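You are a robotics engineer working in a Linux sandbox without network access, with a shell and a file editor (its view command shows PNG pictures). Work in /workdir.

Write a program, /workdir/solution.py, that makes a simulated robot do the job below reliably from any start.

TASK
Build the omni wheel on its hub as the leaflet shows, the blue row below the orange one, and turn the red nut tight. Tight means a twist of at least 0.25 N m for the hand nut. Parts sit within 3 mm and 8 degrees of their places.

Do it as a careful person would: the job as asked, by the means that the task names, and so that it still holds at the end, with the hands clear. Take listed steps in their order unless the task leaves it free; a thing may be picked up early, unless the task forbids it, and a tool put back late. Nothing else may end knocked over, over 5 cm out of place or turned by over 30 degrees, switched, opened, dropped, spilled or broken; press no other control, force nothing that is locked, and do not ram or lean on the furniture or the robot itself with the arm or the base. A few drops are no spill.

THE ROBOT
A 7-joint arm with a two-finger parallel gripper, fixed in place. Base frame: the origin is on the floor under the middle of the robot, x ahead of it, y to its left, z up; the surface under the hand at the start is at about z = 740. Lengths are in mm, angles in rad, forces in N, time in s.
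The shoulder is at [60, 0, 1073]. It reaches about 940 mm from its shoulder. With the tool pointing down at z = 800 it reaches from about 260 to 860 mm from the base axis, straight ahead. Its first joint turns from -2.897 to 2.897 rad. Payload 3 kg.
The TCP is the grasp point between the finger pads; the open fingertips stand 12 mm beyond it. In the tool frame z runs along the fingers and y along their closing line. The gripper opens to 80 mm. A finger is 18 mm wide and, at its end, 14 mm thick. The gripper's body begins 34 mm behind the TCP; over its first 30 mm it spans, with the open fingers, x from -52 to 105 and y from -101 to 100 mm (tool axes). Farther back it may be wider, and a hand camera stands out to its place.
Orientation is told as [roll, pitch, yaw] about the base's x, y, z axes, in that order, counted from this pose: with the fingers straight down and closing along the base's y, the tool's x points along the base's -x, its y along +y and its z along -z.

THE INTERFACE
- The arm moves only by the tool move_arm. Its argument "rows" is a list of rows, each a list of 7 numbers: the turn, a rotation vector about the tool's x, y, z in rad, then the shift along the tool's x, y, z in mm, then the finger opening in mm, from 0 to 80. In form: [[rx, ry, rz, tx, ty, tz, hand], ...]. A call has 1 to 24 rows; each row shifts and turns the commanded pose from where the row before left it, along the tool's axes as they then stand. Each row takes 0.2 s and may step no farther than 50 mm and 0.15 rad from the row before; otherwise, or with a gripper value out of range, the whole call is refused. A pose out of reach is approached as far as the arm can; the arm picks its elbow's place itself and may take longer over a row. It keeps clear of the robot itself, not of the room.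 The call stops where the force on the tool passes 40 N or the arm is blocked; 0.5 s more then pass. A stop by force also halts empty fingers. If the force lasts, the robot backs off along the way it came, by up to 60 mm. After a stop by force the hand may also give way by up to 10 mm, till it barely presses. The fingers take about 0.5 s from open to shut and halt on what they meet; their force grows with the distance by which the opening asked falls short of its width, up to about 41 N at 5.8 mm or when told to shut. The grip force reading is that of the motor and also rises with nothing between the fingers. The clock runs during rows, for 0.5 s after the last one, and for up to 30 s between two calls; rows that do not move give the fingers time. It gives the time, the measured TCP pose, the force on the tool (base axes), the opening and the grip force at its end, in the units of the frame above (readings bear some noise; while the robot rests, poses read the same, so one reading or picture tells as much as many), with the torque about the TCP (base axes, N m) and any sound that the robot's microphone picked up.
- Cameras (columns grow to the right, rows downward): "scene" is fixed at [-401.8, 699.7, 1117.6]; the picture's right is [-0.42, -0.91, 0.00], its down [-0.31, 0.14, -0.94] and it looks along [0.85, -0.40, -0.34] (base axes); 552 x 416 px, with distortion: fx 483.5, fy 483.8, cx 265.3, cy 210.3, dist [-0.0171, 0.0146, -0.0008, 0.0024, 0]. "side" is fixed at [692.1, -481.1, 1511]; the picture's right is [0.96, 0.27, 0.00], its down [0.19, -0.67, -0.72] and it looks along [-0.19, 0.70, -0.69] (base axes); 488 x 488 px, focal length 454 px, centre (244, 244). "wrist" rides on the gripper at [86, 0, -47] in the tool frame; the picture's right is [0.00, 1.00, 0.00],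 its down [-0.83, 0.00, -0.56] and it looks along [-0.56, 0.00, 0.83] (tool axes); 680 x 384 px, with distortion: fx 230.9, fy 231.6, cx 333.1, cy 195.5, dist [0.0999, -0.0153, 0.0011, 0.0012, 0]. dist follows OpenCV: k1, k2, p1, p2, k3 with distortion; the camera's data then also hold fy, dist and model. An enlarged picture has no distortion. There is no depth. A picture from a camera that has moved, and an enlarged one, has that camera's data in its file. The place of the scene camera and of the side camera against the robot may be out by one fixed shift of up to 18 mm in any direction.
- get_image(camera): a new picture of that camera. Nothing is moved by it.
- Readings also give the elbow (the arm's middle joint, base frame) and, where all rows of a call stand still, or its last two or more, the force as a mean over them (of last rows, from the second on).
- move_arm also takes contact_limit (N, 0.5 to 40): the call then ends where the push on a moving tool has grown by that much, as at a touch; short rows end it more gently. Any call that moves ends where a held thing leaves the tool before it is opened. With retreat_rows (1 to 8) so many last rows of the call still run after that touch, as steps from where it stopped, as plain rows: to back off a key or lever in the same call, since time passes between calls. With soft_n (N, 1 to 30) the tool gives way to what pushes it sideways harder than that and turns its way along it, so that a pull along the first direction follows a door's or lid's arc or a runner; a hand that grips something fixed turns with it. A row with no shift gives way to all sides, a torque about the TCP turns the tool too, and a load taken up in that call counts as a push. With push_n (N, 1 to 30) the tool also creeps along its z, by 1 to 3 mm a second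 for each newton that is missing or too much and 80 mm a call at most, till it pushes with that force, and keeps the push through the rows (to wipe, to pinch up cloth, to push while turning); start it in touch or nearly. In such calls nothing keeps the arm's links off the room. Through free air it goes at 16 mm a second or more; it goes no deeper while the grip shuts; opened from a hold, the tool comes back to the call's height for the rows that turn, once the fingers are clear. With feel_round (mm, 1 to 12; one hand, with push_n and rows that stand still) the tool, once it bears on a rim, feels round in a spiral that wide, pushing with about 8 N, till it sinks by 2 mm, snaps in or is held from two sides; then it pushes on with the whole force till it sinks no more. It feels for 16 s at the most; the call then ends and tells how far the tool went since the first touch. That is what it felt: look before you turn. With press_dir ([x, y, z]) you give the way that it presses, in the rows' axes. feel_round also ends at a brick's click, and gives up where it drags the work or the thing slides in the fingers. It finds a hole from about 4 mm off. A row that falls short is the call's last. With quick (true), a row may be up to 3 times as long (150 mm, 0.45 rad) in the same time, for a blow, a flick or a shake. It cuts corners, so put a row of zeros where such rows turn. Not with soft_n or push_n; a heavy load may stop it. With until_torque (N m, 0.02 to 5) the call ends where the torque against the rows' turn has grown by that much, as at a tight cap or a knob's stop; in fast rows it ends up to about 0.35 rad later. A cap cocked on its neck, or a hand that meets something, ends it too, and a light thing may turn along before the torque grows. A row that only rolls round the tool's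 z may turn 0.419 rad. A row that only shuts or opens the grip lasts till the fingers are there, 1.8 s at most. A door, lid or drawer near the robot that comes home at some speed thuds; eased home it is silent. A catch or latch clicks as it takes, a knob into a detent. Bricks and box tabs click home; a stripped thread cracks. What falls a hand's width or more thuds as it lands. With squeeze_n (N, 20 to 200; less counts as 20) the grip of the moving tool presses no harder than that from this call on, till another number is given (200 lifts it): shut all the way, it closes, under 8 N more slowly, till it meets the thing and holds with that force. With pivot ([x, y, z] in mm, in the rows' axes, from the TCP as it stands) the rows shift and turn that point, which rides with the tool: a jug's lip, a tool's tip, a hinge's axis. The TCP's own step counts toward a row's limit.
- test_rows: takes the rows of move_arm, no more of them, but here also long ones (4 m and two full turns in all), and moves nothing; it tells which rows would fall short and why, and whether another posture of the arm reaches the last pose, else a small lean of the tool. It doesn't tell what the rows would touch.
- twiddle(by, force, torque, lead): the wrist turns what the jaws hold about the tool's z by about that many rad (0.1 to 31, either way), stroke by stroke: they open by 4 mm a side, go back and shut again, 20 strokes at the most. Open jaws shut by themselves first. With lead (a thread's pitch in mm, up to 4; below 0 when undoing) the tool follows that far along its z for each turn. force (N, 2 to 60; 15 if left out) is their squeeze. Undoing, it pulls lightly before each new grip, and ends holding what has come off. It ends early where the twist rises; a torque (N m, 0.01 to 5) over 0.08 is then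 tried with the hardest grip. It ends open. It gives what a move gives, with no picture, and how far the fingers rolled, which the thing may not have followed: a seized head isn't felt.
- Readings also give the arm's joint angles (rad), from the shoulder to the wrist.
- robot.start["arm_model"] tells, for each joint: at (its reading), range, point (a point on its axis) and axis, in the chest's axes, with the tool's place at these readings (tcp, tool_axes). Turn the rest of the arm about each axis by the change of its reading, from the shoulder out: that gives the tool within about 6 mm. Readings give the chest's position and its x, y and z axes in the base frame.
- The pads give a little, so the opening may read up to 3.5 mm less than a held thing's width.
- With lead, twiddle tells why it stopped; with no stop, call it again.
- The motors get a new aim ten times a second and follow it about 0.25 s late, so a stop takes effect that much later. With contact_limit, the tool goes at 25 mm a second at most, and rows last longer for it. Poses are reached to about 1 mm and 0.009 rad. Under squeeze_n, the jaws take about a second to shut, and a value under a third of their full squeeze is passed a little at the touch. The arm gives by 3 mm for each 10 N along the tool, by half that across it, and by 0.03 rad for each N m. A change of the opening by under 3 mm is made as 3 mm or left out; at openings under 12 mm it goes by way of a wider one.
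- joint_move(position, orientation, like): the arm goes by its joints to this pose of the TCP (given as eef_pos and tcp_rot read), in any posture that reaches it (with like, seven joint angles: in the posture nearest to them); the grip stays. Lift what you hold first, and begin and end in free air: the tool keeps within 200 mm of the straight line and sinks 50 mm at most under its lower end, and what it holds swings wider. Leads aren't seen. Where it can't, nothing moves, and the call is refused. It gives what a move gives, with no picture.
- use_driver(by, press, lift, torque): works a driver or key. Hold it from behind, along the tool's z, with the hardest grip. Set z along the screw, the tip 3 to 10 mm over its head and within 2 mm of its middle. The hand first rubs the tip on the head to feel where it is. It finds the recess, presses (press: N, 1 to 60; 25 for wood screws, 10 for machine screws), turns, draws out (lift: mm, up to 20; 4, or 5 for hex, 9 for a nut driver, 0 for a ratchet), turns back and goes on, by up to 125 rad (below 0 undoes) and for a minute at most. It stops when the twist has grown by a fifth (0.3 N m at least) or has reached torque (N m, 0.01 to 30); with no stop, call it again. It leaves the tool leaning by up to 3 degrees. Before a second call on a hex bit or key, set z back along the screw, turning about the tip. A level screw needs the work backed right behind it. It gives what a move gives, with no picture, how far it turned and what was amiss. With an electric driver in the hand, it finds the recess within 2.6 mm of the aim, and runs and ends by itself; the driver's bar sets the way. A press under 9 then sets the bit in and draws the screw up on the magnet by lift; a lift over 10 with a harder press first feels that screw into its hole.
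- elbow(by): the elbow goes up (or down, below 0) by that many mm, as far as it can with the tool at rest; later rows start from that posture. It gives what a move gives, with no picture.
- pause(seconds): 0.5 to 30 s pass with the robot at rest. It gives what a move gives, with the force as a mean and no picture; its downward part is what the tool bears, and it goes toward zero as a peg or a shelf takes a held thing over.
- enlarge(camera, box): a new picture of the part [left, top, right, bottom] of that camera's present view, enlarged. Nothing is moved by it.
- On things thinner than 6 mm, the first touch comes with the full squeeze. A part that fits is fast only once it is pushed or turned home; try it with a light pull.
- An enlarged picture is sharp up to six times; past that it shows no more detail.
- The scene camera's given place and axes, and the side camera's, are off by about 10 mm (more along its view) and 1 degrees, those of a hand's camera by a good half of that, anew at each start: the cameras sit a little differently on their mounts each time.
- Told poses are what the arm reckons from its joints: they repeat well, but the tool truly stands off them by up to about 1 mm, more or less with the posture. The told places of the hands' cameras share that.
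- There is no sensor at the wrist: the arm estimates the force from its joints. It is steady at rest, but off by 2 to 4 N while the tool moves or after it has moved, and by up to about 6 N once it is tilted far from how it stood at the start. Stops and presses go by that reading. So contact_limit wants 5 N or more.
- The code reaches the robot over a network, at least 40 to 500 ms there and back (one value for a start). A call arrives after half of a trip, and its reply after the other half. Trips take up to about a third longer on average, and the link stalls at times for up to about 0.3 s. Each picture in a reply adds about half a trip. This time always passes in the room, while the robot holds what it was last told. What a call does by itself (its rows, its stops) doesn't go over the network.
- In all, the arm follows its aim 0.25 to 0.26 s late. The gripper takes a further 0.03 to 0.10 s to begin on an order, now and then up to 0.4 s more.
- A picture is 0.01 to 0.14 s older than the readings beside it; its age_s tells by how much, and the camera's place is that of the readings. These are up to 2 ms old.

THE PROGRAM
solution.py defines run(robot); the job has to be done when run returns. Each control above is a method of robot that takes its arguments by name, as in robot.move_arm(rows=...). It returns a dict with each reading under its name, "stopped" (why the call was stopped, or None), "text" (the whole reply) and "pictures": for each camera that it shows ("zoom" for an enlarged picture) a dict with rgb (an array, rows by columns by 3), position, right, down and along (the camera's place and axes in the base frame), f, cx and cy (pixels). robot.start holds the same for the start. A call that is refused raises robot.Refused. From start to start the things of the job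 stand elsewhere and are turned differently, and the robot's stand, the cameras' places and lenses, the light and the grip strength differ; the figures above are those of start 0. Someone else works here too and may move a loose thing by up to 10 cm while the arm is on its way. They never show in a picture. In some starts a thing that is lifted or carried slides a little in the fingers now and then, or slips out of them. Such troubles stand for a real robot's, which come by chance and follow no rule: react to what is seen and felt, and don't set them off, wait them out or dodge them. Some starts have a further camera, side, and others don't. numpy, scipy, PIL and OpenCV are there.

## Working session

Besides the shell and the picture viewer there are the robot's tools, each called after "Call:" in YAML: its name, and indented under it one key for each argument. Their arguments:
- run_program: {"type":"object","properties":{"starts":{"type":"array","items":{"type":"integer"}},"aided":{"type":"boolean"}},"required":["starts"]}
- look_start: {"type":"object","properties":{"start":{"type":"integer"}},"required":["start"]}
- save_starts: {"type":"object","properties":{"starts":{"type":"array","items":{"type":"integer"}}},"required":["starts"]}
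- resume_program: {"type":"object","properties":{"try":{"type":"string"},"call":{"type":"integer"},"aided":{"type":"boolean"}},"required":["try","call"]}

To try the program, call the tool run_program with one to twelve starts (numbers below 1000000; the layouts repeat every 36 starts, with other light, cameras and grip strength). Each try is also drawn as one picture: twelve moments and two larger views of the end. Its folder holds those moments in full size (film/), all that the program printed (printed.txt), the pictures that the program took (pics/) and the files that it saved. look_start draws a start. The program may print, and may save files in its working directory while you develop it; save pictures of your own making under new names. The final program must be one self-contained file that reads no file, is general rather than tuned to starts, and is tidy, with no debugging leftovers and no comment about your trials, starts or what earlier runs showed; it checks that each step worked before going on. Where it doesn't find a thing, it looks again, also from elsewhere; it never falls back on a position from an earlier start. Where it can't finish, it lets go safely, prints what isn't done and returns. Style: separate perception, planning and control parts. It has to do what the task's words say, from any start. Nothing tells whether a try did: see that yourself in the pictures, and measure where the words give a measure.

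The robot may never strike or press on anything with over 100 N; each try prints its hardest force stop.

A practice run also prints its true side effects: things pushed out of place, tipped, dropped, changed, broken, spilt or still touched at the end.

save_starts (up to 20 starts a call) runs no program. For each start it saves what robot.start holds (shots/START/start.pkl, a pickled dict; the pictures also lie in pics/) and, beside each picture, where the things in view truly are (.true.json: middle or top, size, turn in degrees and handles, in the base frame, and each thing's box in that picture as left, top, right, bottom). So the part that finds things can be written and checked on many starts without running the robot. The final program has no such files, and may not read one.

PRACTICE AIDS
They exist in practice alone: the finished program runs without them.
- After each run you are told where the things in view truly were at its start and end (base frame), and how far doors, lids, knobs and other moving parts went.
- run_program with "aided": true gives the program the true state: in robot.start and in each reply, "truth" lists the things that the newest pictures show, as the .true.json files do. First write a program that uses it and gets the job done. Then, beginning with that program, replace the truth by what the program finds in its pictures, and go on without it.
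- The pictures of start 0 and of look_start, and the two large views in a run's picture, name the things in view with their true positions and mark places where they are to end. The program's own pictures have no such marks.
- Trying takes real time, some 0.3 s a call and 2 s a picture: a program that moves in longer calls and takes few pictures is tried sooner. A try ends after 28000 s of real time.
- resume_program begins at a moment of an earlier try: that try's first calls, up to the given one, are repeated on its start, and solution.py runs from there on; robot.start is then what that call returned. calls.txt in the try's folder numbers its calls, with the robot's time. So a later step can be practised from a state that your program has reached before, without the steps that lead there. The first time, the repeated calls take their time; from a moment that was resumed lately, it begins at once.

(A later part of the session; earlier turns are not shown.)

```bash
cd /workdir && cat dev/src/3_planning.py
```

```text
# ======================================================================================
# Planning: where the hand can be, how it grasps and places, and the ways in between
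# ======================================================================================

APPROACH = 45.0     # how far behind a grasp the hand stops for a last look
PLATE_GAP = 57.4    # what the finger gap reads on a plate's core
ROLLER_GAP = 20.0


def box_skin(low, high, spacing):
    axes = [np.linspace(a, b, int(np.ceil((b - a) / spacing)) + 1) for a, b in zip(low, high)]
    grid = np.stack(np.meshgrid(*axes), -1).reshape(-1, 3)
    return grid[(np.isclose(grid, low) | np.isclose(grid, high)).any(1)]


@functools.lru_cache(maxsize=None)
def finger_skin(opening):
    return np.vstack([box_skin(low, high, 3.5 if high[2] > 0 else 6.0)
                      for low, high in finger_boxes(opening)])


HAND_SKIN = np.vstack([box_skin((-22, -102, -50), (22, 102, -34), 8),      # palm
                       box_skin((-32, -102, -105), (32, 102, -50), 16),
                       box_skin((55, -25, -80), (105, 25, -34), 10),       # camera
                       box_skin((-52, -30, -105), (-32, 30, -34), 12),
                       box_skin((-45, -45, -150), (90, 45, -105), 25)])


@dataclass
class Posture:
    """The arm behind a pose of the tool, with its elbow up."""
    stretch: float      # from the shoulder to the wrist
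    bend: float         # of the wrist
    twist: float        # of the last joint, from the middle of its range
    spine: np.ndarray   # points along the wrist and the forearm

    @classmethod
    def behind(cls, tool):
        x, y, z = tool.R.T
        flange = tool.p - WRIST_BACK * z - SHOULDER
        outward = unit(flange * [1, 1, 0])
        side = unit(outward - (outward @ z) * z)
        wrist = flange - WRIST_OFFSET * side
        stretch = np.linalg.norm(wrist)
        cosine = (UPPER_ARM ** 2 + stretch ** 2 - FOREARM ** 2) / (2 * UPPER_ARM * stretch)
        rise = np.arctan2(wrist[2], wrist @ outward) + np.arccos(np.clip(cosine, -1, 1))
        elbow = UPPER_ARM * (np.cos(rise) * outward + np.sin(rise) * UP)
        bend = (np.arctan2((wrist - elbow) @ outward, elbow[2] - wrist[2]) - 0.21
                - np.arctan2(z @ outward, -z[2]))
        spine = np.vstack([flange + 60 * z, flange, np.linspace(wrist, elbow, 9)]) + SHOULDER
        return cls(stretch, bend, wrap(np.arctan2(-side @ y, -side @ x) - np.pi / 4), spine)

    @property
    def strain(self):
        """0 where the arm is at ease, 1 at a limit, and infinite past it."""
        ease = min((718 - self.stretch) / 25, (self.stretch - 170) / 50,
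                   (2.78 - abs(self.twist)) / 0.4, (self.bend + 0.62) / 0.2)
        return max(0.0, 1 - ease) if ease >= 0 else np.inf


def strain(tool):
    return Posture.behind(tool).strain


class Room:
    """What the hand must keep clear of."""

    def __init__(self, scene, without=None, extra=()):
        things = [scene.rack, scene.base, scene.hub, *scene.loose, *scene.mounted]
        self.solids = solids_of(thing for thing in things if thing is not without) + list(extra)
        self.solids += [scene.leaflet] * (scene.leaflet is not None)
        self.lows = np.reshape([solid.low for solid in self.solids], (-1, 3))
        self.highs = np.reshape([solid.high for solid in self.solids], (-1, 3))
        self.table = scene.table

    def clearance(self, points, enough):
        """The points' least distance from all but the table, or enough if it is more."""
        low, high = points.min(0) - enough, points.max(0) + enough
        least = enough
        for i in np.flatnonzero(((self.lows < high) & (self.highs > low)).all(1)):
            near = ((points > self.lows[i] - enough) & (points < self.highs[i] + enough)).all(1)
            if near.any():
                least = min(least, self.solids[i].distance(points[near]))
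        return least

    def slack(self, tool, opening, load=None, enough=3.0):
        """The room to spare round the fingers, the hand, the arm and the load (tool's frame)."""
        fingers, hand = tool.apply(finger_skin(round(opening))), tool.apply(HAND_SKIN)
        if min(fingers[:, 2].min() - 1.2, hand[:, 2].min() - 2.5) < self.table:
            return -1.0
        least = self.clearance(fingers, enough)
        if least > 0:
            least = min(least, self.clearance(hand, enough + 3) - 3,
                        self.clearance(Posture.behind(tool).spine, enough + 70) - 70)
        if load is not None:
            least = min(least, self.clearance(tool.apply(load), enough))
        return least


def finished_wheel(scene):
    """The room that the wheel will take."""
    return Solid(scene.hub.pose.apply(extrude(regular(16, PLATE_RADIUS + 4), 0, 45)))


def cheapest_first(options, extra_cost):
    """Yields the options, given as sorted (cost, option), by their cost with extra_cost added."""
    waiting = []
    for order, (cost, option) in enumerate(options):
        while waiting and waiting[0][0] <= cost:
            yield heapq.heappop(waiting)[2]
        total = cost + extra_cost(option)
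        if np.isfinite(total):
            heapq.heappush(waiting, (total, order, option))
    while waiting:
        yield heapq.heappop(waiting)[2]


def by_cost(options):
    return sorted(options, key=lambda pair: pair[0])


def tightness(slack):
    return np.inf if slack < 0.4 else 2.0 * (3.0 - min(slack, 3.0)) ** 2


def turning(tool, present):
    """A small cost for the turn that the wrist has to make."""
    return 0.1 * abs(Posture.behind(tool).twist - Posture.behind(present).twist)


# ---- Grasps ----

@dataclass
class Grasp:
    """A way to hold a shape. Only a final grasp can mount it; the others bring it out to one."""
    hand: Pose          # the tool in the shape's frame
    opening: float      # on the way in
    width: float        # what the fingers close on
    final: bool


def leaning(centre, yaw, pitch=0.0, roll=0.0):
    return Pose(centre, rot("z", yaw) @ rot("x", roll) @ rot("y", pitch) @ FINGERS_DOWN)


def both_ways(*values):
    return sorted({sign * value for value in values for sign in (1, -1)}, key=abs)


def roller_grasps():
    """Across the barrel, or from pin to pin; the angles are counted in degrees."""
    kinds = [(0, skew, (21.6 + 18 * np.sin(abs(skew) * DEG)) / np.cos(skew * DEG))
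             for skew in both_ways(0, 10, 20, 30, 45)]
    kinds += [(90, skew, 50.0) for skew in both_ways(0, 8, 16, 22)]
    depths = (3.5, 0, 0), (6, 0, 1), (8.5, 0, 3), (6, 4, 2), (6, -4, 2)
    for (turn, skew, width), flip, pitch, roll, (back, aside, depth_cost), spare in itertools.product(
            kinds, (0, 180), both_ways(0, 10, 20, 30, 38, 45), both_ways(0, 8, 15, 22), depths, (12, 5)):
        final = turn == 0 and skew == 0 and abs(pitch) <= 10 and back <= 6 and aside == 0
        cost = (0 if final else 8) + abs(pitch) / 8 + abs(roll) / (3 if turn else 7) + depth_cost
        cost += (skew / (9 if turn else 12)) ** 2 + (spare < 10)
        hand = leaning((0, 0, 0), (turn + skew + flip) * DEG, pitch * DEG, roll * DEG)
        yield cost, Grasp(hand.along(x=aside, z=-back), width + spare, width, final)


def plate_grasps(shape):
    """Across the core, or across the neck of a spoke."""
    for k, pitch in itertools.product(range(6), both_ways(0, 8, 15, 22, 30)):
        yaw, lean = (k + 0.5) * SECTOR, abs(pitch) * DEG
        height = 12 * np.cos(lean) + 9 * np.sin(lean) + (2.5 if shape.height < 10 else 4.0)
        if abs(pitch) <= 22:
            final = abs(pitch) <= 8
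            hand = leaning(height * UP, yaw, pitch * DEG)
            yield (0 if final else 8) + abs(pitch) / 4, Grasp(hand, 74.0, CORE_WIDTH, final)
        for flip in (0, np.pi):
            hand = leaning(rot("z", yaw) @ [NECK_RADIUS, 0, height], yaw + flip, pitch * DEG)
            yield 13 + abs(pitch) / 4, Grasp(hand, NECK_WIDTH + 10, NECK_WIDTH, False)


def nut_grasps():
    for k, pitch, spare in itertools.product(range(12), both_ways(0, 10, 20, 30, 40), (14, 6)):
        hand = leaning(6 * UP, (k + 0.5) * np.pi / 6, pitch * DEG).along(z=-9.5 - abs(pitch) / 8)
        cost = (8 if pitch else 0) + abs(pitch) / 6 + (spare < 10)
        yield cost, Grasp(hand, 42.0 + spare, 41.5, pitch == 0)


@functools.lru_cache(maxsize=None)
def grasps_of(shape):
    return by_cost(roller_grasps() if shape is ROLLER else
                   nut_grasps() if shape is NUT else plate_grasps(shape))


def grasp_cost(room, thing, grasp):
    """What reach and room add to a grasp's cost: on the way in, shut, and lifting."""
    tool = thing.pose @ grasp.hand
    cost = 4 * max(strain(tool), strain(tool.along(z=-APPROACH)))
    slack = 3.0
    states = [(tool.along(z=-back), grasp.opening) for back in (0, 12, 28, APPROACH)]
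    states += [(tool.raised(up), grasp.width) for up in (0, 15, 35)]
    for pose, opening in states:
        if np.isinf(cost + tightness(slack)):
            return np.inf
        slack = min(slack, room.slack(pose, opening))
    lifted = np.vstack([thing.pose.raised(up).apply(thing.shape.cloud) for up in (15, 30, 45)])
    return cost + tightness(slack) if room.clearance(lifted, 1.0) > -2.5 else np.inf


def plan_grasps(scene, thing, present, extra=(), final_only=False):
    """The grasps that the thing can be picked up with, best first."""
    room = Room(scene, thing, extra)
    options = (pair for pair in grasps_of(thing.shape) if pair[1].final or not final_only)
    return cheapest_first(options, lambda grasp: grasp_cost(room, thing, grasp)
                          + turning(thing.pose @ grasp.hand, present))


def is_handy(scene, thing, present, extra=()):
    """Whether the thing can be picked up with a final grasp."""
    return next(plan_grasps(scene, thing, present, extra, final_only=True), None) is not None


# ---- Places ----

def plan_set_downs(scene, held, present):
    """Poses of the tool that lay the held thing (tool's frame) on a free spot of the table."""
    shape, wheel = held.shape, [finished_wheel(scene)]
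    room, hull = Room(scene, extra=wheel), ConvexHull(np.array(scene.landmarks)[:, :2])
    spots = np.mgrid[tuple(slice(a, b, 20.0) for a, b in zip(hull.min_bound, hull.max_bound))]
    options = []
    for spot in spots.reshape(2, -1).T:
        inside = -(hull.equations @ [*spot, 1]).max()
        if inside < 0.6 * shape.radius + 10 or not 330 < flat_distance(spot, SHOULDER) < 720:
            continue
        free = room.clearance(at_height([spot] * 2, scene.table + 4) + [[0, 0, 0], [0, 0, 35]],
                              shape.radius + 50) - shape.radius
        if free > 8:
            cost = flat_distance(spot, present.p) / 100 + (50 - free) / 6 + max(0, 80 - inside) / 20
            options += [(cost, Pose.level(*spot, scene.table + shape.rest, yaw))
                        for yaw in np.arange(8) * np.pi / 4]

    def extra_cost(pose):
        tool = pose @ held.pose.inv()
        cost = 4 * max(strain(tool), strain(tool.raised(APPROACH))) + turning(tool, present)
        if np.isfinite(cost):
            cost += tightness(min(room.slack(tool.raised(2), 70), room.slack(tool.raised(30), 70)))
        return cost if np.isfinite(cost) and is_handy(scene, Thing(shape, pose), tool, wheel) else np.inf

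    return (pose @ held.pose.inv() for pose in cheapest_first(by_cost(options), extra_cost))


def roller_seat(carrier, slot):
    """The pose of a roller that lies in one of the carrier's six pairs of slots."""
    return carrier.pose.turned("z", slot * SECTOR) @ Pose(
        (SLOT_RADIUS, 0, carrier.shape.height - SLOT_SINK), rot("z", np.pi / 2))


def plan_seatings(scene, seat, held, present):
    """Turns of the held roller in its seat: leaning outward lets the palm pass the hub's top."""
    room = Room(scene)

    def extra_cost(turn):
        tool = seat @ turn @ held.pose.inv()
        poses = tool, tool.raised(12), tool.raised(25), tool.along(z=-20), tool.along(z=-APPROACH)
        slack = min(room.slack(pose, ROLLER_GAP + 8) for pose in poses)
        return 4 * strain(tool) + tightness(slack) + turning(tool, present)

    return cheapest_first([(lean / 20, Pose(R=rot("x", lean * DEG) @ rot("z", flip)))
                           for lean in (0, 6, 12, 17, 20, 24, 28) for flip in (0, np.pi)], extra_cost)


def plan_threadings(scene, place, held, present):
    """The poses, one for each way round, in which the held plate or nut goes on the hub."""
    room = Room(scene)
    top = scene.hub.pose.p[2] + SHAFT_LENGTH + 10 - place.p[2]

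    def extra_cost(pose):
        tool = (pose @ held.pose.inv()).raised(top)
        return 4 * strain(tool) + turning(tool, present) + tightness(room.slack(tool, 70))

    return cheapest_first([(0, place.turned("z", turn))
                           for turn in np.arange(0, 2 * np.pi - 0.01, held.shape.period)], extra_cost)


def lowest_over_hub(scene, tool):
    """The pose, raised as far as the palm needs to stay off the hub's top."""
    thread = scene.hub.solids()[1]
    while thread.distance(tool.apply(HAND_SKIN)) < 1.0:
        tool = tool.raised(0.5)
    return tool


# ---- Looks and ways ----

def at_ease(tool):
    """The pose, moved toward or away from the robot till the arm is neither folded nor stretched."""
    outward = unit((tool.p - SHOULDER) * [1, 1, 0])
    for _ in range(40):
        arm = Posture.behind(tool)
        step = -5 if arm.stretch > 705 else 5 if arm.stretch < 215 or arm.bend < -0.5 else 0
        if step == 0:
            break
        tool = Pose(tool.p + step * outward, tool.R)
    return tool


def bearing(point):
    return float(np.arctan2(point[1] - SHOULDER[1], point[0] - SHOULDER[0]))


def looking_at(mount, point, axes, distance):
    """The tool's pose that shows the point a little above the picture's middle, off the fingers."""
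    sight = axes @ mount.R @ [0, -np.sin(0.17), np.cos(0.17)]
    return Pose(point - distance * sight - axes @ mount.p, axes)


def plan_looks(scene, mount, point, distance, like):
    """Poses that show the point from this distance, with the tool turned as nearly as like is."""
    room = Room(scene)
    options = [like.R] + [leaning(point, bearing(point) + turn * np.pi / 4, pitch).R
                          for turn in range(-2, 5) for pitch in (0, 0.4, -0.3)]
    options = by_cost([(np.linalg.norm(to_rotvec(axes @ like.R.T)),
                        looking_at(mount, point, axes, distance)) for axes in options])

    def extra_cost(tool):
        eased = at_ease(tool)
        clear = np.isfinite(strain(eased)) and room.slack(eased, 80, enough=16) > 15
        return flat_distance(tool.p, eased.p) / 60 + 2 * strain(eased) if clear else np.inf

    return map(at_ease, cheapest_first(options, extra_cost))


def survey_poses(table, bearings):
    """High over the bench and above all that stands on it."""
    return [leaning(SHOULDER * [1, 1, 0] + rot("z", angle) @ [430, 0, table + 410], angle, 0.25)
            for angle in bearings]


def plan_calibration(scene, plates):
    """A plate that stands free, and upright poses over it: high and low, each way round."""
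    room = Room(scene)
    for plate in sorted(plates, key=lambda plate: abs(flat_distance(plate.pose.p, SHOULDER) - 480)
                        - 300 * plate.quality):
        for first, second in ((-0.7, 2.3), (0.0, 3.0), (-1.4, 1.6), (0.0, 1.8), (-1.0, 0.8)):
            poses = [leaning(standing(plate.pose, scene.table + height).p, bearing(plate.pose.p) + turn)
                     for height, turn in ((230, first), (230, second), (70, second), (70, first))]
            if all(strain(pose) < 0.5 and room.slack(pose, 80, enough=25) > 20
                   for pose in poses + [poses[-1].raised(-40)]):
                return plate, poses
    return None, []


def search_points(scene, near):
    """Points of a grid over the known part of the table, the nearest first."""
    hull = ConvexHull(np.array(scene.landmarks)[:, :2])
    points = [SHOULDER * [1, 1, 0] + rot("z", angle) @ [radius, 0, scene.table]
              for radius in (330, 560, 790) for angle in np.arange(-1.6, 2.2, 240 / radius)]
    points = [p for p in points if (hull.equations @ [p[0], p[1], 1]).max() < 140]
    return sorted(points, key=lambda p: flat_distance(p, near))


def between(a, b, step, turn):
    """Poses on the straight way from a to b, no more than step and turn apart; b is the last."""
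    vector = to_rotvec(a.R.T @ b.R)
    count = int(max(1, np.ceil(np.linalg.norm(b.p - a.p) / step), np.ceil(np.linalg.norm(vector) / turn)))
    return [Pose(a.p + (b.p - a.p) * t, a.R @ from_rotvec(vector * t))
            for t in np.arange(1, count + 1) / count]


def sweep(a, b):
    """Waypoints from a to b that keep the arm at ease and the last joint within its range."""
    twists = [Posture.behind(pose).twist for pose in (a, b)]
    leans = [Pose(R=rot("z", -bearing(pose.p) - twist) @ pose.R) for pose, twist in zip((a, b), twists)]
    turn = bearing(b.p) + twists[1] - bearing(a.p) - twists[0]
    count = int(max(1, np.ceil(np.linalg.norm(b.p - a.p) / 140), np.ceil(abs(turn) / 0.55)))
    change = to_rotvec(leans[0].R.T @ leans[1].R)
    poses = []
    for t in np.arange(1, count) / count:
        p = a.p + (b.p - a.p) * t
        yaw = bearing(p) + twists[0] + (twists[1] - twists[0]) * t
        poses.append(at_ease(Pose(p, rot("z", yaw) @ leans[0].R @ from_rotvec(change * t))))
    return poses + [b]


def plan_route(scene, start, goal, opening, load=None):
    """Waypoints from start to goal: up, across as low as is clear, and down. None if all is blocked."""
    room = Room(scene)
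    slack = functools.partial(room.slack, opening=opening, load=load, enough=15.0)
    at_ends = min(slack(start), slack(goal), 3.0) - 1.0
    for wanted, height in itertools.product((14.0, 5.0), (0, 75, 105, 135, 170, 220, 280, 350, 420)):
        a, b = (pose if pose.p[2] >= scene.table + height else
                at_ease(pose.raised(scene.table + height - pose.p[2])) for pose in (start, goal))
        across = sweep(a, b)
        crossing = [pose for c, d in zip([a] + across, across) for pose in between(c, d, 20, 0.15)]
        upright_parts = between(start, a, 15, 1) + between(b, goal, 15, 1)
        high_enough = min(a.p[2], b.p[2]) > scene.table + 50
        if high_enough and all(slack(pose) > wanted for pose in crossing) and all(
                slack(pose) > at_ends for pose in upright_parts):
            return [a] * (a is not start) + across + [goal] * (b is not goal)
    return None
```

```bash
cd /workdir && cat dev/src/4_control.py dev/wrap.py dev/rp.py dev/ed.py dev/build.sh dev/t3.py
```

```text
# ======================================================================================
# Control: the arm, the fingers and the camera
# ======================================================================================

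class Mishap(Exception):
    """A step went wrong in a way that another try may mend."""


class GiveUp(Exception):
    """The job can't be finished."""


class Arm:
    """Moves the tool to poses in the base frame, keeping count of the pose last commanded."""

    def __init__(self, robot):
        self.robot, self.reading = robot, robot.start
        self.aim, self.opening = self.pose, 80.0
        self.camera = Camera(robot.start["pictures"]["wrist"], self.pose)

    @property
    def pose(self):
        turn = Rotation.from_euler("xyz", self.reading["tcp_rot"]).as_matrix()
        return Pose(self.reading["eef_pos"], turn @ FINGERS_DOWN)

    @property
    def gap(self):
        return float(self.reading["finger_gap"])

    def _rows(self, poses):
        steps = [a.inv() @ b for a, b in zip([self.aim] + poses, poses)]
        return [[*map(float, to_rotvec(step.R)), *map(float, step.p), self.opening] for step in steps]

    def _track(self, aim):
        """Takes the pose that was read for the commanded one, where they differ by more than noise."""
        pose = self.pose
        off = np.abs(pose.p - aim.p) > 0.75
        askew = np.linalg.norm(to_rotvec(pose.R @ aim.R.T)) > 0.011
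        self.aim = Pose(np.where(off, pose.p, aim.p), pose.R if askew else aim.R)
        return off.any() or askew

    def can_follow(self, waypoints):
        try:
            return "fall short" not in self.robot.test_rows(rows=self._rows(waypoints))["text"]
        except self.robot.Refused:
            return False

    def follow(self, waypoints, step=48.0, **options):
        """Goes through the waypoints in straight lines. Gives whether it got to the last."""
        poses = [pose for a, b in zip([self.aim] + waypoints, waypoints)
                 for pose in between(a, b, step, 0.145)] + waypoints[-1:]
        for first in range(0, len(poses), 24):
            batch = poses[first:first + 24]
            self.reading = self.robot.move_arm(rows=self._rows(batch), **options)
            if self.reading["stopped"] or np.linalg.norm(self.pose.p - batch[-1].p) > 12:
                self.aim = self.pose
                return False
            self.aim = batch[-1]
        self._track(self.aim)
        return True

    def move(self, *waypoints, step=48.0):
        """A move through free air."""
        if not self.follow(list(waypoints), step):
            raise Mishap(f"a move was cut short ({self.reading['stopped']})")

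    def settle(self, pose):
        """A short move, repeated if the tool ends off the pose."""
        for _ in range(2):
            self.move(pose, step=15.0)
            if np.array_equal(self.aim.p, pose.p):
                break

    def feel(self, pose, force=8.0):
        """A slow move that ends at a touch. Gives how far from the pose it ended."""
        self.follow([pose], 5.0, contact_limit=force)
        return float(np.linalg.norm(self.pose.p - pose.p))

    def press(self, force):
        """Creeps along the tool till it pushes with this force."""
        self.reading = self.robot.move_arm(rows=self._rows([self.aim] * 12), push_n=force)
        self.aim = self.pose

    def fingers(self, opening):
        self.opening = float(np.clip(opening, 0, 80))
        self.reading = self.robot.move_arm(rows=self._rows([self.aim] * 2))

    def twiddle(self, **options):
        self.reading = self.robot.twiddle(**options)
        self.aim, self.opening = self.pose, self.gap
        return self.reading["text"]

    def look(self):
        return View(self.camera, self.robot.get_image(camera="wrist")["pictures"]["wrist"], self.gap)

    def zoom(self, points):
        """An enlarged picture of the points."""
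        box = self.camera.box_around(self.pose, points)
        if box is None:
            return self.look()
        picture = self.robot.enlarge(camera="wrist", box=box)["pictures"]["zoom"]
        return View(self.camera, picture, self.gap)


# ---- development wrapper ----
import pickle as _pk, traceback as _tb, time as _tm
np.set_printoptions(linewidth=200, suppress=True, precision=1)
_LOG, _REC, _ST = [], [], dict(n=0, t=0.0)
_print = print
def print(*a):
    _LOG.append(f"[{_ST['n']} {_ST['t']:.0f}s] " + " ".join(map(str, a)))
def _f(t):
    if t is None: return "None"
    return f"{_name(t.shape)} {t.pose.p} yaw {t.pose.yaw/DEG:.1f} tilt {t.pose.tilt/DEG:.1f} q {t.quality:.2f}"
def _name(s):
    for n, x in (("roller", ROLLER), ("heldroller", HELD_ROLLER), ("nut", NUT), ("hub", HUB), ("base", HUB_BASE), ("rack", RACK)):
        if s is x: return n
    return s.shade + ("Carrier" if s.height > 10 else "Cover")
class _Spy:
    def __init__(s, robot):
        s._r, s.start, s.Refused = robot, robot.start, robot.Refused
        for p in s.start["pictures"].values(): p["n"] = 0
    def __getattr__(s, name):
        def call(**k):
            try: r = getattr(s._r, name)(**k)
            except s.Refused as e:
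                _REC.append((name, k, str(e))); print("REFUSED", name, e); raise
            _ST["n"] += 1; _ST["t"] = r.get("t", _ST["t"])
            for p in r.get("pictures", {}).values(): p["n"] = _ST["n"]
            _REC.append((name, k, {a: ({c: {x: y for x, y in p.items() if x != "rgb"} for c, p in b.items()} if a == "pictures" else b) for a, b in r.items()}))
            if r.get("stopped"): print("  stop:", r["stopped"][:90], r["eef_pos"], r["ft_force"], r["finger_gap"])
            if name == "test_rows" and "short" in r["text"]: print("  test:", r["text"][:130])
            if "sound" in r: print("  sound:", r["sound"])
            return r
        return call
def _spy(owner, name, fmt):
    old = owner[name] if isinstance(owner, dict) else getattr(owner, name)
    def new(*a, **k):
        r = old(*a, **k)
        m = fmt(r, *a, **k)
        if m: print(m)
        return r
    if isinstance(owner, dict): owner[name] = new
    else: setattr(owner, name, new)
_G = globals()
_spy(_G, "calibrate", lambda r, c, u, t=None: f"calib {len(u)} {_f(r)} err {c.error.p} {1000*to_rotvec(c.error.R)} res {max(np.abs(x.pose.p-r.pose.p).max() for x in u):.1f} colour {c.table_colour}")
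_spy(_G, "find_leaflet", lambda r, *a: f"leaflet {r and r.corners[:3].ravel()}")
_spy(_G, "locate_hub", lambda r, b, v: f"{_f(r)} | {_f(b)}")
_spy(_G, "spot_rack", lambda r, *a: _f(r))
_spy(_G, "locate_held", lambda r, h, v: f"  held {r.pose.p} moved {r.pose.p-h.pose.p} turn {to_rotvec(r.pose.R@h.pose.R.T)/DEG} q {r.quality:.2f}")
_spy(Bench, "measure", lambda r, s, t, v: f" measured {_f(t)}")
_spy(Bench, "pick", lambda r, s, t: " gone" if not r else f" picked final={s.grasp.final} gap {s.arm.gap} open {s.grasp.opening:.0f} tilt {s.arm.pose.tilt/DEG:.0f} hand {s.grasp.hand.p} yaw {s.grasp.hand.yaw/DEG:.0f}")
_spy(Bench, "release", lambda r, s, sp: f" released {_f(r)}")
_spy(Assembly, "take_stock", lambda r, s: "stock " + "; ".join(f"{_name(t.shape)} {t.pose.p.round()} {t.quality:.2f}" for t in s.scene.loose))
_spy(Assembly, "lies_home", lambda r, s, p: f"PLATE {r} {_f(_ST['fit'])} dz {_ST['fit'].pose.p[2]-s.stack_top().p[2]:.1f}")
_spy(_G, "fit_pose", lambda r, *a, **k: _ST.update(fit=r))
_spy(Assembly, "remeasure", lambda r, s, *a: f"  carrier {s.plates[-1].pose.p} {s.plates[-1].pose.yaw/DEG:.2f} q {_ST['fit'].quality:.2f}")
_spy(_G, "locate_near_seat", lambda r, seat, v: f"SEAT {is_seated(r, seat)} off {(seat.inv()@r.pose).p} axle {(seat.inv()@r.pose).R[1:,0]/DEG} q {r.quality:.2f}")
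_spy(Arm, "press", lambda r, s, f: f"press {s.pose.p} {s.reading['ft_force']} {s.reading['text'][-100:]!r}")
_run = run
def run(robot):
    t0 = _tm.process_time()
    try: _run(_Spy(robot))
    except Exception: print(_tb.format_exc())
    print(f"cpu {_tm.process_time()-t0:.0f}")
    if "REPLAY" not in _G:
        open("log.txt", "w").write("\n".join(_LOG) + "\n")
        _pk.dump(({a: b for a, b in robot.start.items()}, _REC), open("rec.pkl", "wb"))
        _print("\n".join(l[-300:] for l in _LOG if "Trying" in l or "Stopped" in l or "Trace" in l or "built" in l)[-500:])
"""helpers: load a run's record, replay it offline"""
import pickle,glob,cv2,numpy as np,sys,os
def load(run):
    start,rec=pickle.load(open(run+'/rec.pkl','rb'))
    files=[f for f in sorted(glob.glob(run+'/pics/*.png'),key=lambda f:int(os.path.basename(f).split('_')[0])) if not os.path.basename(f).startswith('000_')]
    it=iter(files);pics={}
    for name,k,r in rec:
        if isinstance(r,dict):
            for c,p in r.get('pictures',{}).items():
                p['file']=next(it);pics[p['n']]=p
    return start,rec,pics
def rgb(p):
    if 'rgb' not in p: p['rgb']=cv2.imread(p['file'])[...,::-1].copy()
    return p
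class Stop(BaseException): pass
class Fake:
    class Refused(Exception): pass
    def __init__(s,run,until=1e9,loose=False):
        s.start,s.rec,s.pics=load(run);s.i=0;s.until=until;s.loose=loose
    def __getattr__(s,name):
        def call(**k):
            if s.i>=min(len(s.rec),s.until): raise Stop()
            n,kk,r=s.rec[s.i];s.i+=1
            if n!=name: print('DIVERGED at',s.i,n,name);raise Stop()
            if isinstance(r,str): raise s.Refused(r)
            for p in r.get('pictures',{}).values(): rgb(p)
            return r
        return call
def program(run=None):
    G={'REPLAY':1,'__name__':'__main__'}
    src=open(run+'/solution.py').read() if run else ''.join(open(f).read() for f in sorted(glob.glob('/workdir/dev/src/*.py')))+open('/workdir/dev/wrap.py').read()
    exec(compile(src,'sol','exec'),G);return G
def replay(run,until=1e9,G=None):
    """returns (G, bench, assembly) as they stand after call number until"""
    G=G or program(run);keep={}
    old=G['Assembly'].__init__
    def init(s,b): old(s,b);keep['a']=s
    G['Assembly'].__init__=init
    f=Fake(run,until)
    try: G['run'](f)
    except Stop: pass
    G['FAKE']=f
    return G,keep['a'].bench,keep['a']
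def draw(G,view,things,im=None,col=(0,255,0)):
    im=view.picture['rgb'][...,::-1].copy() if im is None else im
    for t in things:
        _,px,*_=G['trace'](t.shape,t.pose,view)
        for u in px: cv2.circle(im,tuple(int(v) for v in (u*16).round()),14,col,-1,cv2.LINE_AA,4)
    return im
if __name__=='__main__':
    # rp.py run cols scale n1 n2 ... | a-b : montage of the pictures by call number
    sys.path.insert(0,'/workdir/dev');from show import tile
    _,_,pics=load(sys.argv[1]);ims=[]
    for a in sys.argv[4:]:
        lo,hi=(map(int,a.split('-')) if '-' in a else (int(a),)*2)
        for n in sorted(pics):
            if lo<=n<=hi:
                im=cv2.imread(pics[n]['file']);cv2.putText(im,str(n),(5,24),0,.9,(0,255,0),2);ims.append(im)
    tile(ims,int(sys.argv[2]),'/workdir/dev/m.png',float(sys.argv[3]))
def sub(p,pairs):
    p='/workdir/dev/'+p
    s=open(p).read()
    for a,b in pairs:
        if isinstance(a,tuple):
            i=s.index(a[0]);j=s.index(a[1],i) if a[1] else len(s);s=s[:i]+b+s[j:]
        else:
            assert a in s,a
            s=s.replace(a,b)
    open(p,'w').write(s)
M,P,L,C,J='src/1_model.py','src/2_perception.py','src/3_planning.py','src/4_control.py','src/5_job.py'
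#!/bin/sh
cd /workdir
if [ "$1" = final ]; then cat dev/src/*.py > solution.py; else cat dev/src/*.py dev/wrap.py > solution.py; fi
python -m pyflakes solution.py 2>/dev/null; python -c "import ast;ast.parse(open('solution.py').read())"
import sys;sys.path.insert(0,'dev');from rp import *;from show import tile
import re
G=program();globals().update({k:v for k,v in G.items() if k not in('print','run','__name__')})
def setup(run):
    start,rec,pics=load(run);log=open(run+'/log.txt').read()
    cam=Camera(start['pictures']['wrist'],Pose(start['eef_pos'],Rotation.from_euler('xyz',start['tcp_rot']).as_matrix()@FINGERS_DOWN))
    l=[x for x in log.split('\n') if 'calib ' in x][-1];v=[np.array(a.split(),float) for a in re.findall(r'\[([-\d. ]+)\]',l)]
    cam.error=Pose(v[1],from_rotvec(v[2]/1000));cam.table_colour=v[3]
    def V(n):
        gap=[r['finger_gap'] for _,_,r in rec[:n] if isinstance(r,dict) and 'finger_gap' in r][-1];return View(cam,rgb(pics[n]),gap)
    return V,log,pics,v[0][2]
if __name__=='__main__':
  D=[]
  for s in (0,2,16):
    V,log,pics,tb=setup(f'runs/013_start{s}')
    for m in list(re.finditer(r'\[(\d+) \d+s\]  measured roller \[([-\d. ]+)\] yaw ([-\d.]+)',log))[:8]:
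        n=int(m[1]);p=np.array(m[2].split(),float);D.append((V(n),V(max(k for k in pics if k<n)),Pose.level(p[0],p[1],tb+11,float(m[3])*DEG)))
  def model(L,r,e,ch):
    B=Barrel();st=np.linspace(-L+ch,L-ch,15);ra=r-(r-e)*(st/L)**2
    if ch: st=np.r_[-L,st,L];ra=np.r_[e-ch,ra,e-ch]
    B.skin=B._revolve(st,ra,60);return B
  for par in [(19,11,8.5,0),(19,10.95,8.6,1),(18.5,11,8.5,0),(18.5,11,8.8,0),(18,11,8.8,0),(18.5,10.8,8.5,0),(18.5,11,8.2,0),(19,11,8.2,0),(19,11,7.9,0),(19,10.8,8.2,0)]:
    B=model(*par);o=[]
    for v,w,g in D:
        t=fit_pose(B,g,[v],(10,10,5,.01,.001,.3));m=match_edges(B,t.pose,v,.5);u=fit_pose(B,g,[w,v],ANY_ROLLER_POSE)
        o.append((t.pose.p[2]-g.p[2],np.median(np.abs(m.misses(t.pose)))*100,u.pose.p[2]-g.p[2],u.pose.tilt/DEG,u.quality*100))
    print(par,np.median(o,0).round(2),np.std(o,0))
```

```bash
cd /workdir && cat dev/src/5_job.py
```

```text
# ======================================================================================
# The job
# ======================================================================================

def surround(thing, margin):
    """Points round a thing, to frame a picture of it."""
    return np.vstack([thing.cloud() + margin * offset for offset in np.vstack([np.eye(3), -np.eye(3)])])


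class Bench:
    """Finds things on the bench, picks them up and lays them down."""

    def __init__(self, arm):
        self.arm, self.scene = arm, Scene()
        self.held = None    # the thing in the fingers, in the tool's frame
        self.grasp = None
        self.last_place = {}

    # ---- Getting about ----

    def way_to(self, goal, opening=None):
        """A clear way that the arm can follow, or None."""
        load = self.held and self.held.cloud()
        route = plan_route(self.scene, self.arm.aim, goal, opening or self.arm.gap, load)
        return route if route and self.arm.can_follow(route) else None

    def go_to_first(self, options, pose_of=lambda option: option, opening_of=lambda option: None):
        """Goes to the pose of the first option that can be reached, and gives that option."""
        for option in itertools.islice(options, 12):
            route = self.way_to(pose_of(option), opening_of(option))
            if route:
                self.arm.opening = opening_of(option) or self.arm.opening
                self.arm.move(*route)
                return option
        raise Mishap("there is no clear way")

    def go_and_face(self, point, distance, like=None):
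        looks = plan_looks(self.scene, self.arm.camera.mount, point, distance, like or self.arm.aim)
        self.go_to_first(looks, opening_of=lambda _: 80.0)

    def observe(self, point, distance=230.0, like=None):
        """Looks at the point and brings the scene up to date."""
        self.go_and_face(point, distance, like)
        view = self.arm.look()
        update_scene(self.scene, view)
        return view

    # ---- Taking stock ----

    def survey(self):
        """Finds the fixtures and the loose parts, and calibrates the camera on a plate."""
        scene, camera, views = self.scene, self.arm.camera, []
        for bearings in ((-0.7, 0.0, 0.7, 1.4), (1.05, 0.35, -0.35, -1.05)):
            poses = survey_poses(scene.table, bearings)
            for pose in poses[::-1] if bearing(self.arm.aim.p) > 0.35 else poses:
                self.arm.move(*sweep(self.arm.aim, pose))
                views.append(self.arm.look())
            plates = distinct([plate for view in views for colour in COVER
                               for plate in spot_plates(view, scene, colour)], 60)
            if not plates:
                continue
            camera.table_colour = table_colour(views, plates)
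            for view in views:
                view.refresh()
            scene.leaflet = find_leaflet(views, scene.table, 14.0)
            scene.base = spot_base(views, scene)
            if scene.leaflet and scene.base:
                break
        if not (plates and scene.base):
            raise GiveUp("the hub and its plates aren't in sight")
        views += self.calibrate_on(plates)
        for view in views:
            view.refresh()
        scene.leaflet = find_leaflet(views, scene.table, 4.0) or scene.leaflet
        scene.base = spot_base(views, scene) or scene.base
        scene.rack = spot_rack(views, scene)
        self.find_hub()
        for view in views:
            update_scene(scene, view, 750.0)
        for thing in [scene.base, scene.rack, *scene.loose]:
            if thing is not None and (thing.shape is not ROLLER or thing.quality > 0.92):
                scene.landmarks += list(thing.cloud()[::5])

    def calibrate_on(self, plates):
        """Measures the camera's mount and the table's height. Gives the wide views taken for it."""
        arm, scene = self.arm, self.scene
        plate, poses = plan_calibration(scene, plates)
        views, closeups = [], []
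        for pose in poses:
            self.go_to_first([pose])
            if len(views) < 2:
                views.append(arm.look())
                plate = min(spot_plates(views[-1], scene, plate.shape.shade) or [plate],
                            key=lambda rough, near=plate: flat_distance(rough.pose.p, near.pose.p))
            closeups.append((plate, arm.zoom(surround(plate, 20))))
        sightings = sight_plate(closeups) if closeups else []
        if len(sightings) < 4:
            raise Mishap("the camera couldn't be calibrated")
        plate = calibrate(arm.camera, sightings, scene.table)
        if max(np.linalg.norm(thing.pose.p - plate.pose.p) for thing in sightings) > 3:
            raise Mishap("the plate moved while the camera was calibrated on it")
        reach = plate.shape.height + 12
        arm.opening = 28.0
        arm.move(Pose(plate.pose.p + (reach + 14) * UP, arm.aim.R))
        arm.press(7.0)
        table = arm.pose.p[2] - reach
        arm.move(arm.aim.raised(40))
        if abs(table - scene.table) > 6:
            raise Mishap("the plate wasn't felt where it was seen")
        scene.table = table
        calibrate(arm.camera, sightings, table)
        return views

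    def find_hub(self):
        scene, views = self.scene, []
        for turn, pitch in ((0.0, 0.42), (1.6, 0.1), (0.8, 0.42), (-0.8, 0.1)):
            flange = scene.base.pose.raised(FLANGE_HEIGHT)
            scene.hub = scene.hub or Thing(HUB, flange)
            self.go_and_face(flange.p, 230, leaning(flange.p, bearing(flange.p) + turn, pitch))
            if not views:
                view = self.arm.look()
                scene.base = spot_base([view], scene) or scene.base
            views.append(self.arm.zoom(surround(Thing(HUB, flange), 10)))
            scene.hub = locate_hub(scene.base, views[-2:])
            if len(views) > 1 and scene.hub.quality > 0.55:
                scene.base.pose = Pose([*scene.hub.pose.p[:2], scene.table], scene.base.pose.R)
                return update_scene(scene, view)
        raise GiveUp("the hub couldn't be measured")

    def lying(self, shape):
        return [thing for thing in self.scene.loose if thing.shape is shape]

    def search(self, is_done, near):
        """Looks over the table from close by, beginning at near, until is_done says so."""
        for point in [near] + search_points(self.scene, near):
            if is_done():
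                break
            try:
                self.observe(point, 270.0, leaning(point, bearing(point), 0.3))
            except Mishap:
                self.back_off()
        return is_done()

    # ---- Picking up and laying down ----

    def pick(self, thing):
        """Looks at the thing twice on the way in, grasps and lifts it. Gives False if it is gone."""
        arm, scene = self.arm, self.scene
        self.last_place[thing.shape] = thing.pose.p
        first = next(plan_grasps(scene, thing, arm.aim), None)
        shape, overview = thing.shape, self.observe(thing.pose.p, like=first and thing.pose @ first.hand)
        if thing not in scene.loose or thing.shape is not shape:
            return False
        for _ in range(3):
            grasp = self.go_to_first(plan_grasps(scene, thing, arm.aim),
                                     lambda g: (thing.pose @ g.hand).along(z=-APPROACH),
                                     lambda g: g.opening)
            self.measure(thing, [overview, arm.zoom(surround(thing, 10))])
            if np.isfinite(grasp_cost(Room(scene, thing), thing, grasp)):
                break
        else:
            raise Mishap("there is no room for the fingers")
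        tool = thing.pose @ grasp.hand
        arm.settle(tool.along(z=-28))
        if arm.feel(tool) > 2.5:
            raise Mishap("the fingers met something")
        arm.fingers(0)
        scene.loose.remove(thing)
        self.grasp, self.held = grasp, Thing(thing.shape, gripped(thing, grasp, arm.pose))
        self.check_grip()
        arm.move(arm.aim.raised(APPROACH), step=15.0)
        self.check_grip()
        return True

    def measure(self, thing, views):
        scene = self.scene
        views = [facing(view, scene, thing.pose.p) for view in views]
        found = locate(thing, views)
        if found.quality < 0.5 or np.linalg.norm(found.pose.p - thing.pose.p) > 10:
            raise Mishap("the part has moved")
        thing.become(found)
        if scene.rack and flat_distance(thing.pose.p, scene.rack.pose.p) < 170:
            rack = locate_rack(scene.rack.pose, [view.without(thing.solids()) for view in views], 3.0)
            scene.rack = rack if rack.quality > 0.4 else scene.rack

    def check_grip(self):
        least = self.grasp.width - 5 if self.grasp.final else 9.0
        if not least < self.arm.gap < self.grasp.width + (1.5 if self.grasp.final else 8):
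            raise Mishap(f"the grip isn't right (gap {self.arm.gap:.1f} mm)")

    def look_at_held(self, also=()):
        """Measures where the thing sits in the fingers. Gives the view, which shows also too."""
        self.check_grip()
        points = self.arm.pose.apply(surround(self.held, 4))
        view = self.arm.zoom(np.vstack([points, *also]))
        found = locate_held(self.held, view)
        if found.quality > 0.4:
            self.held = found
        return view

    def release(self, spare):
        """Opens the fingers by a little, and draws them back along the tool."""
        arm = self.arm
        thing = Thing(self.held.shape, arm.pose @ self.held.pose)
        arm.fingers(arm.gap + spare)
        self.held = self.grasp = None
        arm.move(arm.aim.along(z=-APPROACH), step=15.0)
        return thing

    def set_down(self):
        """Lays the held thing on a free spot, and looks where it has come to lie."""
        arm, scene = self.arm, self.scene
        tool = self.go_to_first(plan_set_downs(scene, self.held, arm.aim),
                                lambda pose: pose.raised(35))
        self.check_grip()
        arm.feel(tool.raised(0.5), 8.0)
        thing = self.release(12.0)
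        self.observe(thing.pose.p)

    def back_off(self):
        """After a mishap: lets go of nothing, but gets the hand up into free air."""
        arm = self.arm
        if self.held:
            arm.fingers(0)
        if self.held and arm.gap < 8:
            self.last_place[self.held.shape] = standing(arm.pose, self.scene.table).p
            self.held = self.grasp = None
        rise = self.scene.table + 130 - arm.aim.p[2]
        if rise > 0:
            clear = arm.aim.raised(25) if self.held else arm.aim.along(z=-25)
            arm.follow([clear, at_ease(clear.raised(max(0, rise - 25)))], 15.0)

    def recover(self):
        """Gets the hand clear and empty, and looks again where the mishap was."""
        place = standing(self.arm.pose, self.scene.table).p
        for _ in range(3):
            try:
                self.back_off()
                if self.held:
                    self.grasp = replace(self.grasp, width=self.arm.gap, final=False)
                    self.set_down()
                return self.observe(place, 270.0)
            except Mishap as mishap:
                print(f"Trying again: {mishap}.")

    def fetch(self, shape):
        """Gets a thing of this shape into a final grasp, by way of a free spot if need be."""
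        scene, hub = self.scene, self.scene.hub.pose.p
        for _ in range(6):
            if not self.search(lambda: self.lying(shape), self.last_place.get(shape, hub)):
                raise GiveUp("the part can't be found")
            things = sorted(self.lying(shape), key=lambda thing: flat_distance(thing.pose.p, hub)
                            + 200 * (1 - thing.quality))
            on_wheel = things[0].pose.p[2] > hub[2]
            thing = next((t for t in things if on_wheel or is_handy(scene, t, self.arm.aim)), things[0])
            if self.pick(thing):
                if self.grasp.final:
                    return
                self.set_down()
        raise Mishap("the part can't be got into the right grip")


def gripped(thing, grasp, tool):
    """The thing in the tool's frame once the jaws have shut, which centres it between them."""
    planned, found = grasp.hand.inv(), tool.inv() @ thing.pose
    return Pose([found.p[0], planned.p[1], found.p[2]], planned.R)


class Assembly:
    """Puts the parts on the hub."""

    def __init__(self, bench):
        self.bench, self.arm, self.scene = bench, bench.arm, bench.scene
        self.plates = []    # those on the hub, from the lowest up
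        self.row = {}       # the rollers in the top carrier, by slot

    def retry(self, step, *arguments, tries=8):
        for _ in range(tries):
            try:
                return step(*arguments)
            except Mishap as mishap:
                print(f"Trying again: {mishap}.")
                self.bench.recover()
        raise GiveUp("it went wrong too often")

    def take_stock(self):
        bench, scene = self.bench, self.scene
        for attempt in range(3, 0, -1):
            try:
                bench.survey()
                break
            except Mishap as mishap:
                if attempt == 1:
                    raise
                print(f"Trying again: {mishap}.")
                bench.back_off()
        for plate in [thing for thing in scene.loose if thing.shape.radius > 50]:
            if plate.range > 300:
                bench.observe(plate.pose.p)
        bench.search(lambda: len(bench.lying(ROLLER)) >= 12 and all(
            bench.lying(shape) for shape in (NUT, *CARRIER.values(), *COVER.values())), scene.hub.pose.p)

    def clear_hub(self):
        """Moves away what the wheel would cover."""
        scene, wheel = self.scene, [finished_wheel(self.scene)]
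        for _ in range(8):
            covered = [thing for thing in scene.loose if thing.shape is not CARRIER["blue"]
                       and flat_distance(thing.pose.p, scene.hub.pose.p) < 200 + thing.shape.radius
                       and next(plan_grasps(scene, thing, self.arm.aim, wheel), None) is None]
            if not covered:
                return
            if self.bench.pick(covered[0]):
                self.bench.set_down()

    # ---- Plates ----

    def stack_top(self):
        """The pose of the hub at the height where the next part lies."""
        return self.scene.hub.pose.raised(sum(plate.shape.height for plate in self.plates))

    def place_for(self, shape):
        """A plate's pose on the hub. A cover must lie as its carrier does, to pass the rollers."""
        top = self.stack_top()
        yaw = top.yaw - shape.hole_phase
        if shape in COVER.values():
            yaw += wrap(self.plates[-1].pose.yaw - yaw, SECTOR)
        return Pose.level(*top.p, yaw)

    def hover(self, place):
        """Brings the held part just over the hub's top. Gives its pose on the hub and that height."""
        bench = self.bench
        bench.look_at_held()
        rise = self.scene.hub.pose.p[2] + SHAFT_LENGTH + 6 - place.p[2]
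        place = bench.go_to_first(plan_threadings(self.scene, place, bench.held, self.arm.aim),
                                  lambda pose: (pose @ bench.held.pose.inv()).raised(rise + 14))
        bench.look_at_held()
        self.arm.settle((place @ bench.held.pose.inv()).raised(rise))
        return place

    def mount_plate(self, shape):
        bench, arm = self.bench, self.arm
        bench.fetch(shape)
        place = self.hover(self.place_for(shape))
        for turn in (0.0, 0.02, -0.02, 0.04, -0.04):
            tool = lowest_over_hub(self.scene, place.turned("z", turn) @ bench.held.pose.inv())
            if turn:
                arm.move(standing(tool, arm.pose.p[2] + 4))
            if arm.feel(tool, 12.0) < 3.0:
                break
            bench.check_grip()
        else:
            arm.move(standing(arm.aim, self.scene.hub.pose.p[2] + SHAFT_LENGTH + 35), step=10.0)
            raise Mishap("the plate doesn't go down the hub")
        bench.check_grip()
        bench.release(9.0)
        plate = Thing(shape, place)
        self.scene.mounted.append(plate)
        for force in (10.0, 25.0, None):
            if self.lies_home(plate):
                return self.plates.append(plate)
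            if force:
                self.press_home(plate, tool.R, force)
        raise GiveUp("the plate doesn't lie in its place")

    def lies_home(self, plate):
        """Measures the plate on the hub, and tells whether it lies all the way down."""
        arm, scene = self.arm, self.scene
        views = [arm.zoom(surround(plate, 5))]
        self.bench.go_and_face(plate.pose.p, 200.0)
        views.append(arm.zoom(surround(plate, 5)))
        views = [view.without(scene.hub.solids()[:2]) for view in views]
        start = search_pose(plate.shape, plate.pose.raised(9), views[0], (0, 0, 12, 0, 0, 0.04), 1.0)
        found = max((fit_pose(plate.shape, plate.pose, views, (2, 2, 10, 0.03, 0.03, 0.1), start=begin)
                     for begin in (start, plate.pose)), key=lambda thing: thing.quality)
        home = found.quality > 0.4 and abs(found.pose.p[2] - plate.pose.p[2]) < 1.6
        if home and found.pose.tilt < 1.0 * DEG:
            plate.pose = Pose.level(*found.pose.p, found.pose.yaw)
            return True
        return False

    def press_home(self, plate, axes, force):
        """Pushes on the plate's core with the fingertips, one on each side of the hub."""
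        arm = self.arm
        tool = Pose(plate.pose.p + (plate.shape.height + 11) * UP, leaning(UP, Pose(R=-axes).yaw).R)
        tool = lowest_over_hub(self.scene, tool)
        self.bench.go_to_first([tool.raised(55)], opening_of=lambda _: 34.0)
        arm.feel(tool, force)
        arm.move(tool.raised(APPROACH))

    # ---- Rollers ----

    def remeasure(self, view, hiding=()):
        """Follows the top carrier, which has some play on the hub."""
        carrier = self.plates[-1]
        hiding = self.scene.hub.solids()[:2] + solids_of([*self.row.values(), *hiding])
        found = fit_pose(carrier.shape, carrier.pose, [view.without(hiding)],
                         (1, 1, 0.5, 0.002, 0.002, 0.04))
        if found.quality > 0.4:
            carrier.pose = found.pose

    def mount_roller(self, slot):
        bench, arm, scene, carrier = self.bench, self.arm, self.scene, self.plates[-1]
        bench.fetch(ROLLER)
        bench.look_at_held()

        def seated(turn):
            return roller_seat(carrier, slot) @ turn @ bench.held.pose.inv()

        turn = bench.go_to_first(plan_seatings(scene, roller_seat(carrier, slot), bench.held, arm.aim),
                                 lambda turn: seated(turn).raised(30))
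        view = bench.look_at_held([surround(Thing(ROLLER, roller_seat(carrier, slot)), 22)])
        self.remeasure(view, [Thing(ROLLER, view.tool @ bench.held.pose)])
        arm.settle(seated(turn).raised(15))
        arm.feel(seated(turn).raised(0.5), 15.0)
        bench.check_grip()
        bench.release(8.0)
        roller = Thing(ROLLER, roller_seat(carrier, slot))
        view = arm.zoom(surround(roller, 22))
        self.remeasure(view, [roller])
        if not self.check_slot(slot, view):
            raise Mishap("the roller isn't in its slots")

    def check_slot(self, slot, view):
        """Whether a roller is seated there. One that lies amiss counts as loose again."""
        scene, seat = self.scene, roller_seat(self.plates[-1], slot)
        if slot in self.row:
            scene.mounted.remove(self.row.pop(slot))
        found = locate_near_seat(seat, view.without(scene.hub.solids()[:2]))
        if is_seated(found, seat):
            self.row[slot] = Thing(ROLLER, seat)
            scene.mounted.append(self.row[slot])
        elif found.quality > 0.5:
            scene.loose.append(found)
        return slot in self.row

    def mount_row(self):
        self.row, carrier = {}, self.plates[-1]
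        for _ in range(3):
            for slot in range(6):
                if slot not in self.row:
                    self.retry(self.mount_roller, slot)
            self.bench.go_and_face(carrier.pose.p, 190.0, leaning(UP, bearing(carrier.pose.p), 0.4))
            view = self.arm.zoom(surround(carrier, 8))
            self.remeasure(view)
            if all([self.check_slot(slot, view) for slot in range(6)]):
                return
        raise GiveUp("the rollers don't all lie in their slots")

    # ---- The nut ----

    def mount_nut(self):
        bench, arm = self.bench, self.arm
        bench.fetch(NUT)
        top = self.scene.hub.pose.p[2] + SHAFT_LENGTH
        place = self.hover(self.stack_top())
        tool = standing(place, top - 6) @ bench.held.pose.inv()
        arm.feel(tool, 6.0)
        print("nut", (arm.pose @ bench.held.pose).p - self.scene.hub.pose.p)
        for _ in range(4):
            text = arm.twiddle(by=31, force=20, torque=0.5, lead=THREAD_PITCH)
            print(text, (arm.pose @ bench.held.pose).p - self.scene.hub.pose.p)
            arm.zoom(arm.pose.apply(surround(bench.held, 10)))
            if "twist" in text or "tight" in text:
                break
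        bench.release(10.0)

    def steps(self):
        def plate(shape):
            return lambda: self.retry(self.mount_plate, shape)

        return [("finding the parts", self.take_stock),
                ("making room round the hub", lambda: self.retry(self.clear_hub)),
                ("the blue carrier", plate(CARRIER["blue"])),
                ("the blue row's rollers", self.mount_row),
                ("the blue cover", plate(COVER["blue"])),
                ("the orange carrier", plate(CARRIER["orange"])),
                ("the orange row's rollers", self.mount_row),
                ("the orange cover", plate(COVER["orange"])),
                ("the red nut", lambda: self.retry(self.mount_nut))]


def run(robot):
    bench = Bench(Arm(robot))
    steps = Assembly(bench).steps()
    for done, (name, step) in enumerate(steps):
        try:
            step()
        except (GiveUp, Mishap, robot.Refused) as reason:
            print(f"Stopped at {name}: {reason}.")
            print("Not done: " + ", ".join(name for name, _ in steps[done:]) + ".")
            break
    else:
        print("The wheel is built and its nut is tight.")
    bench.back_off()
```

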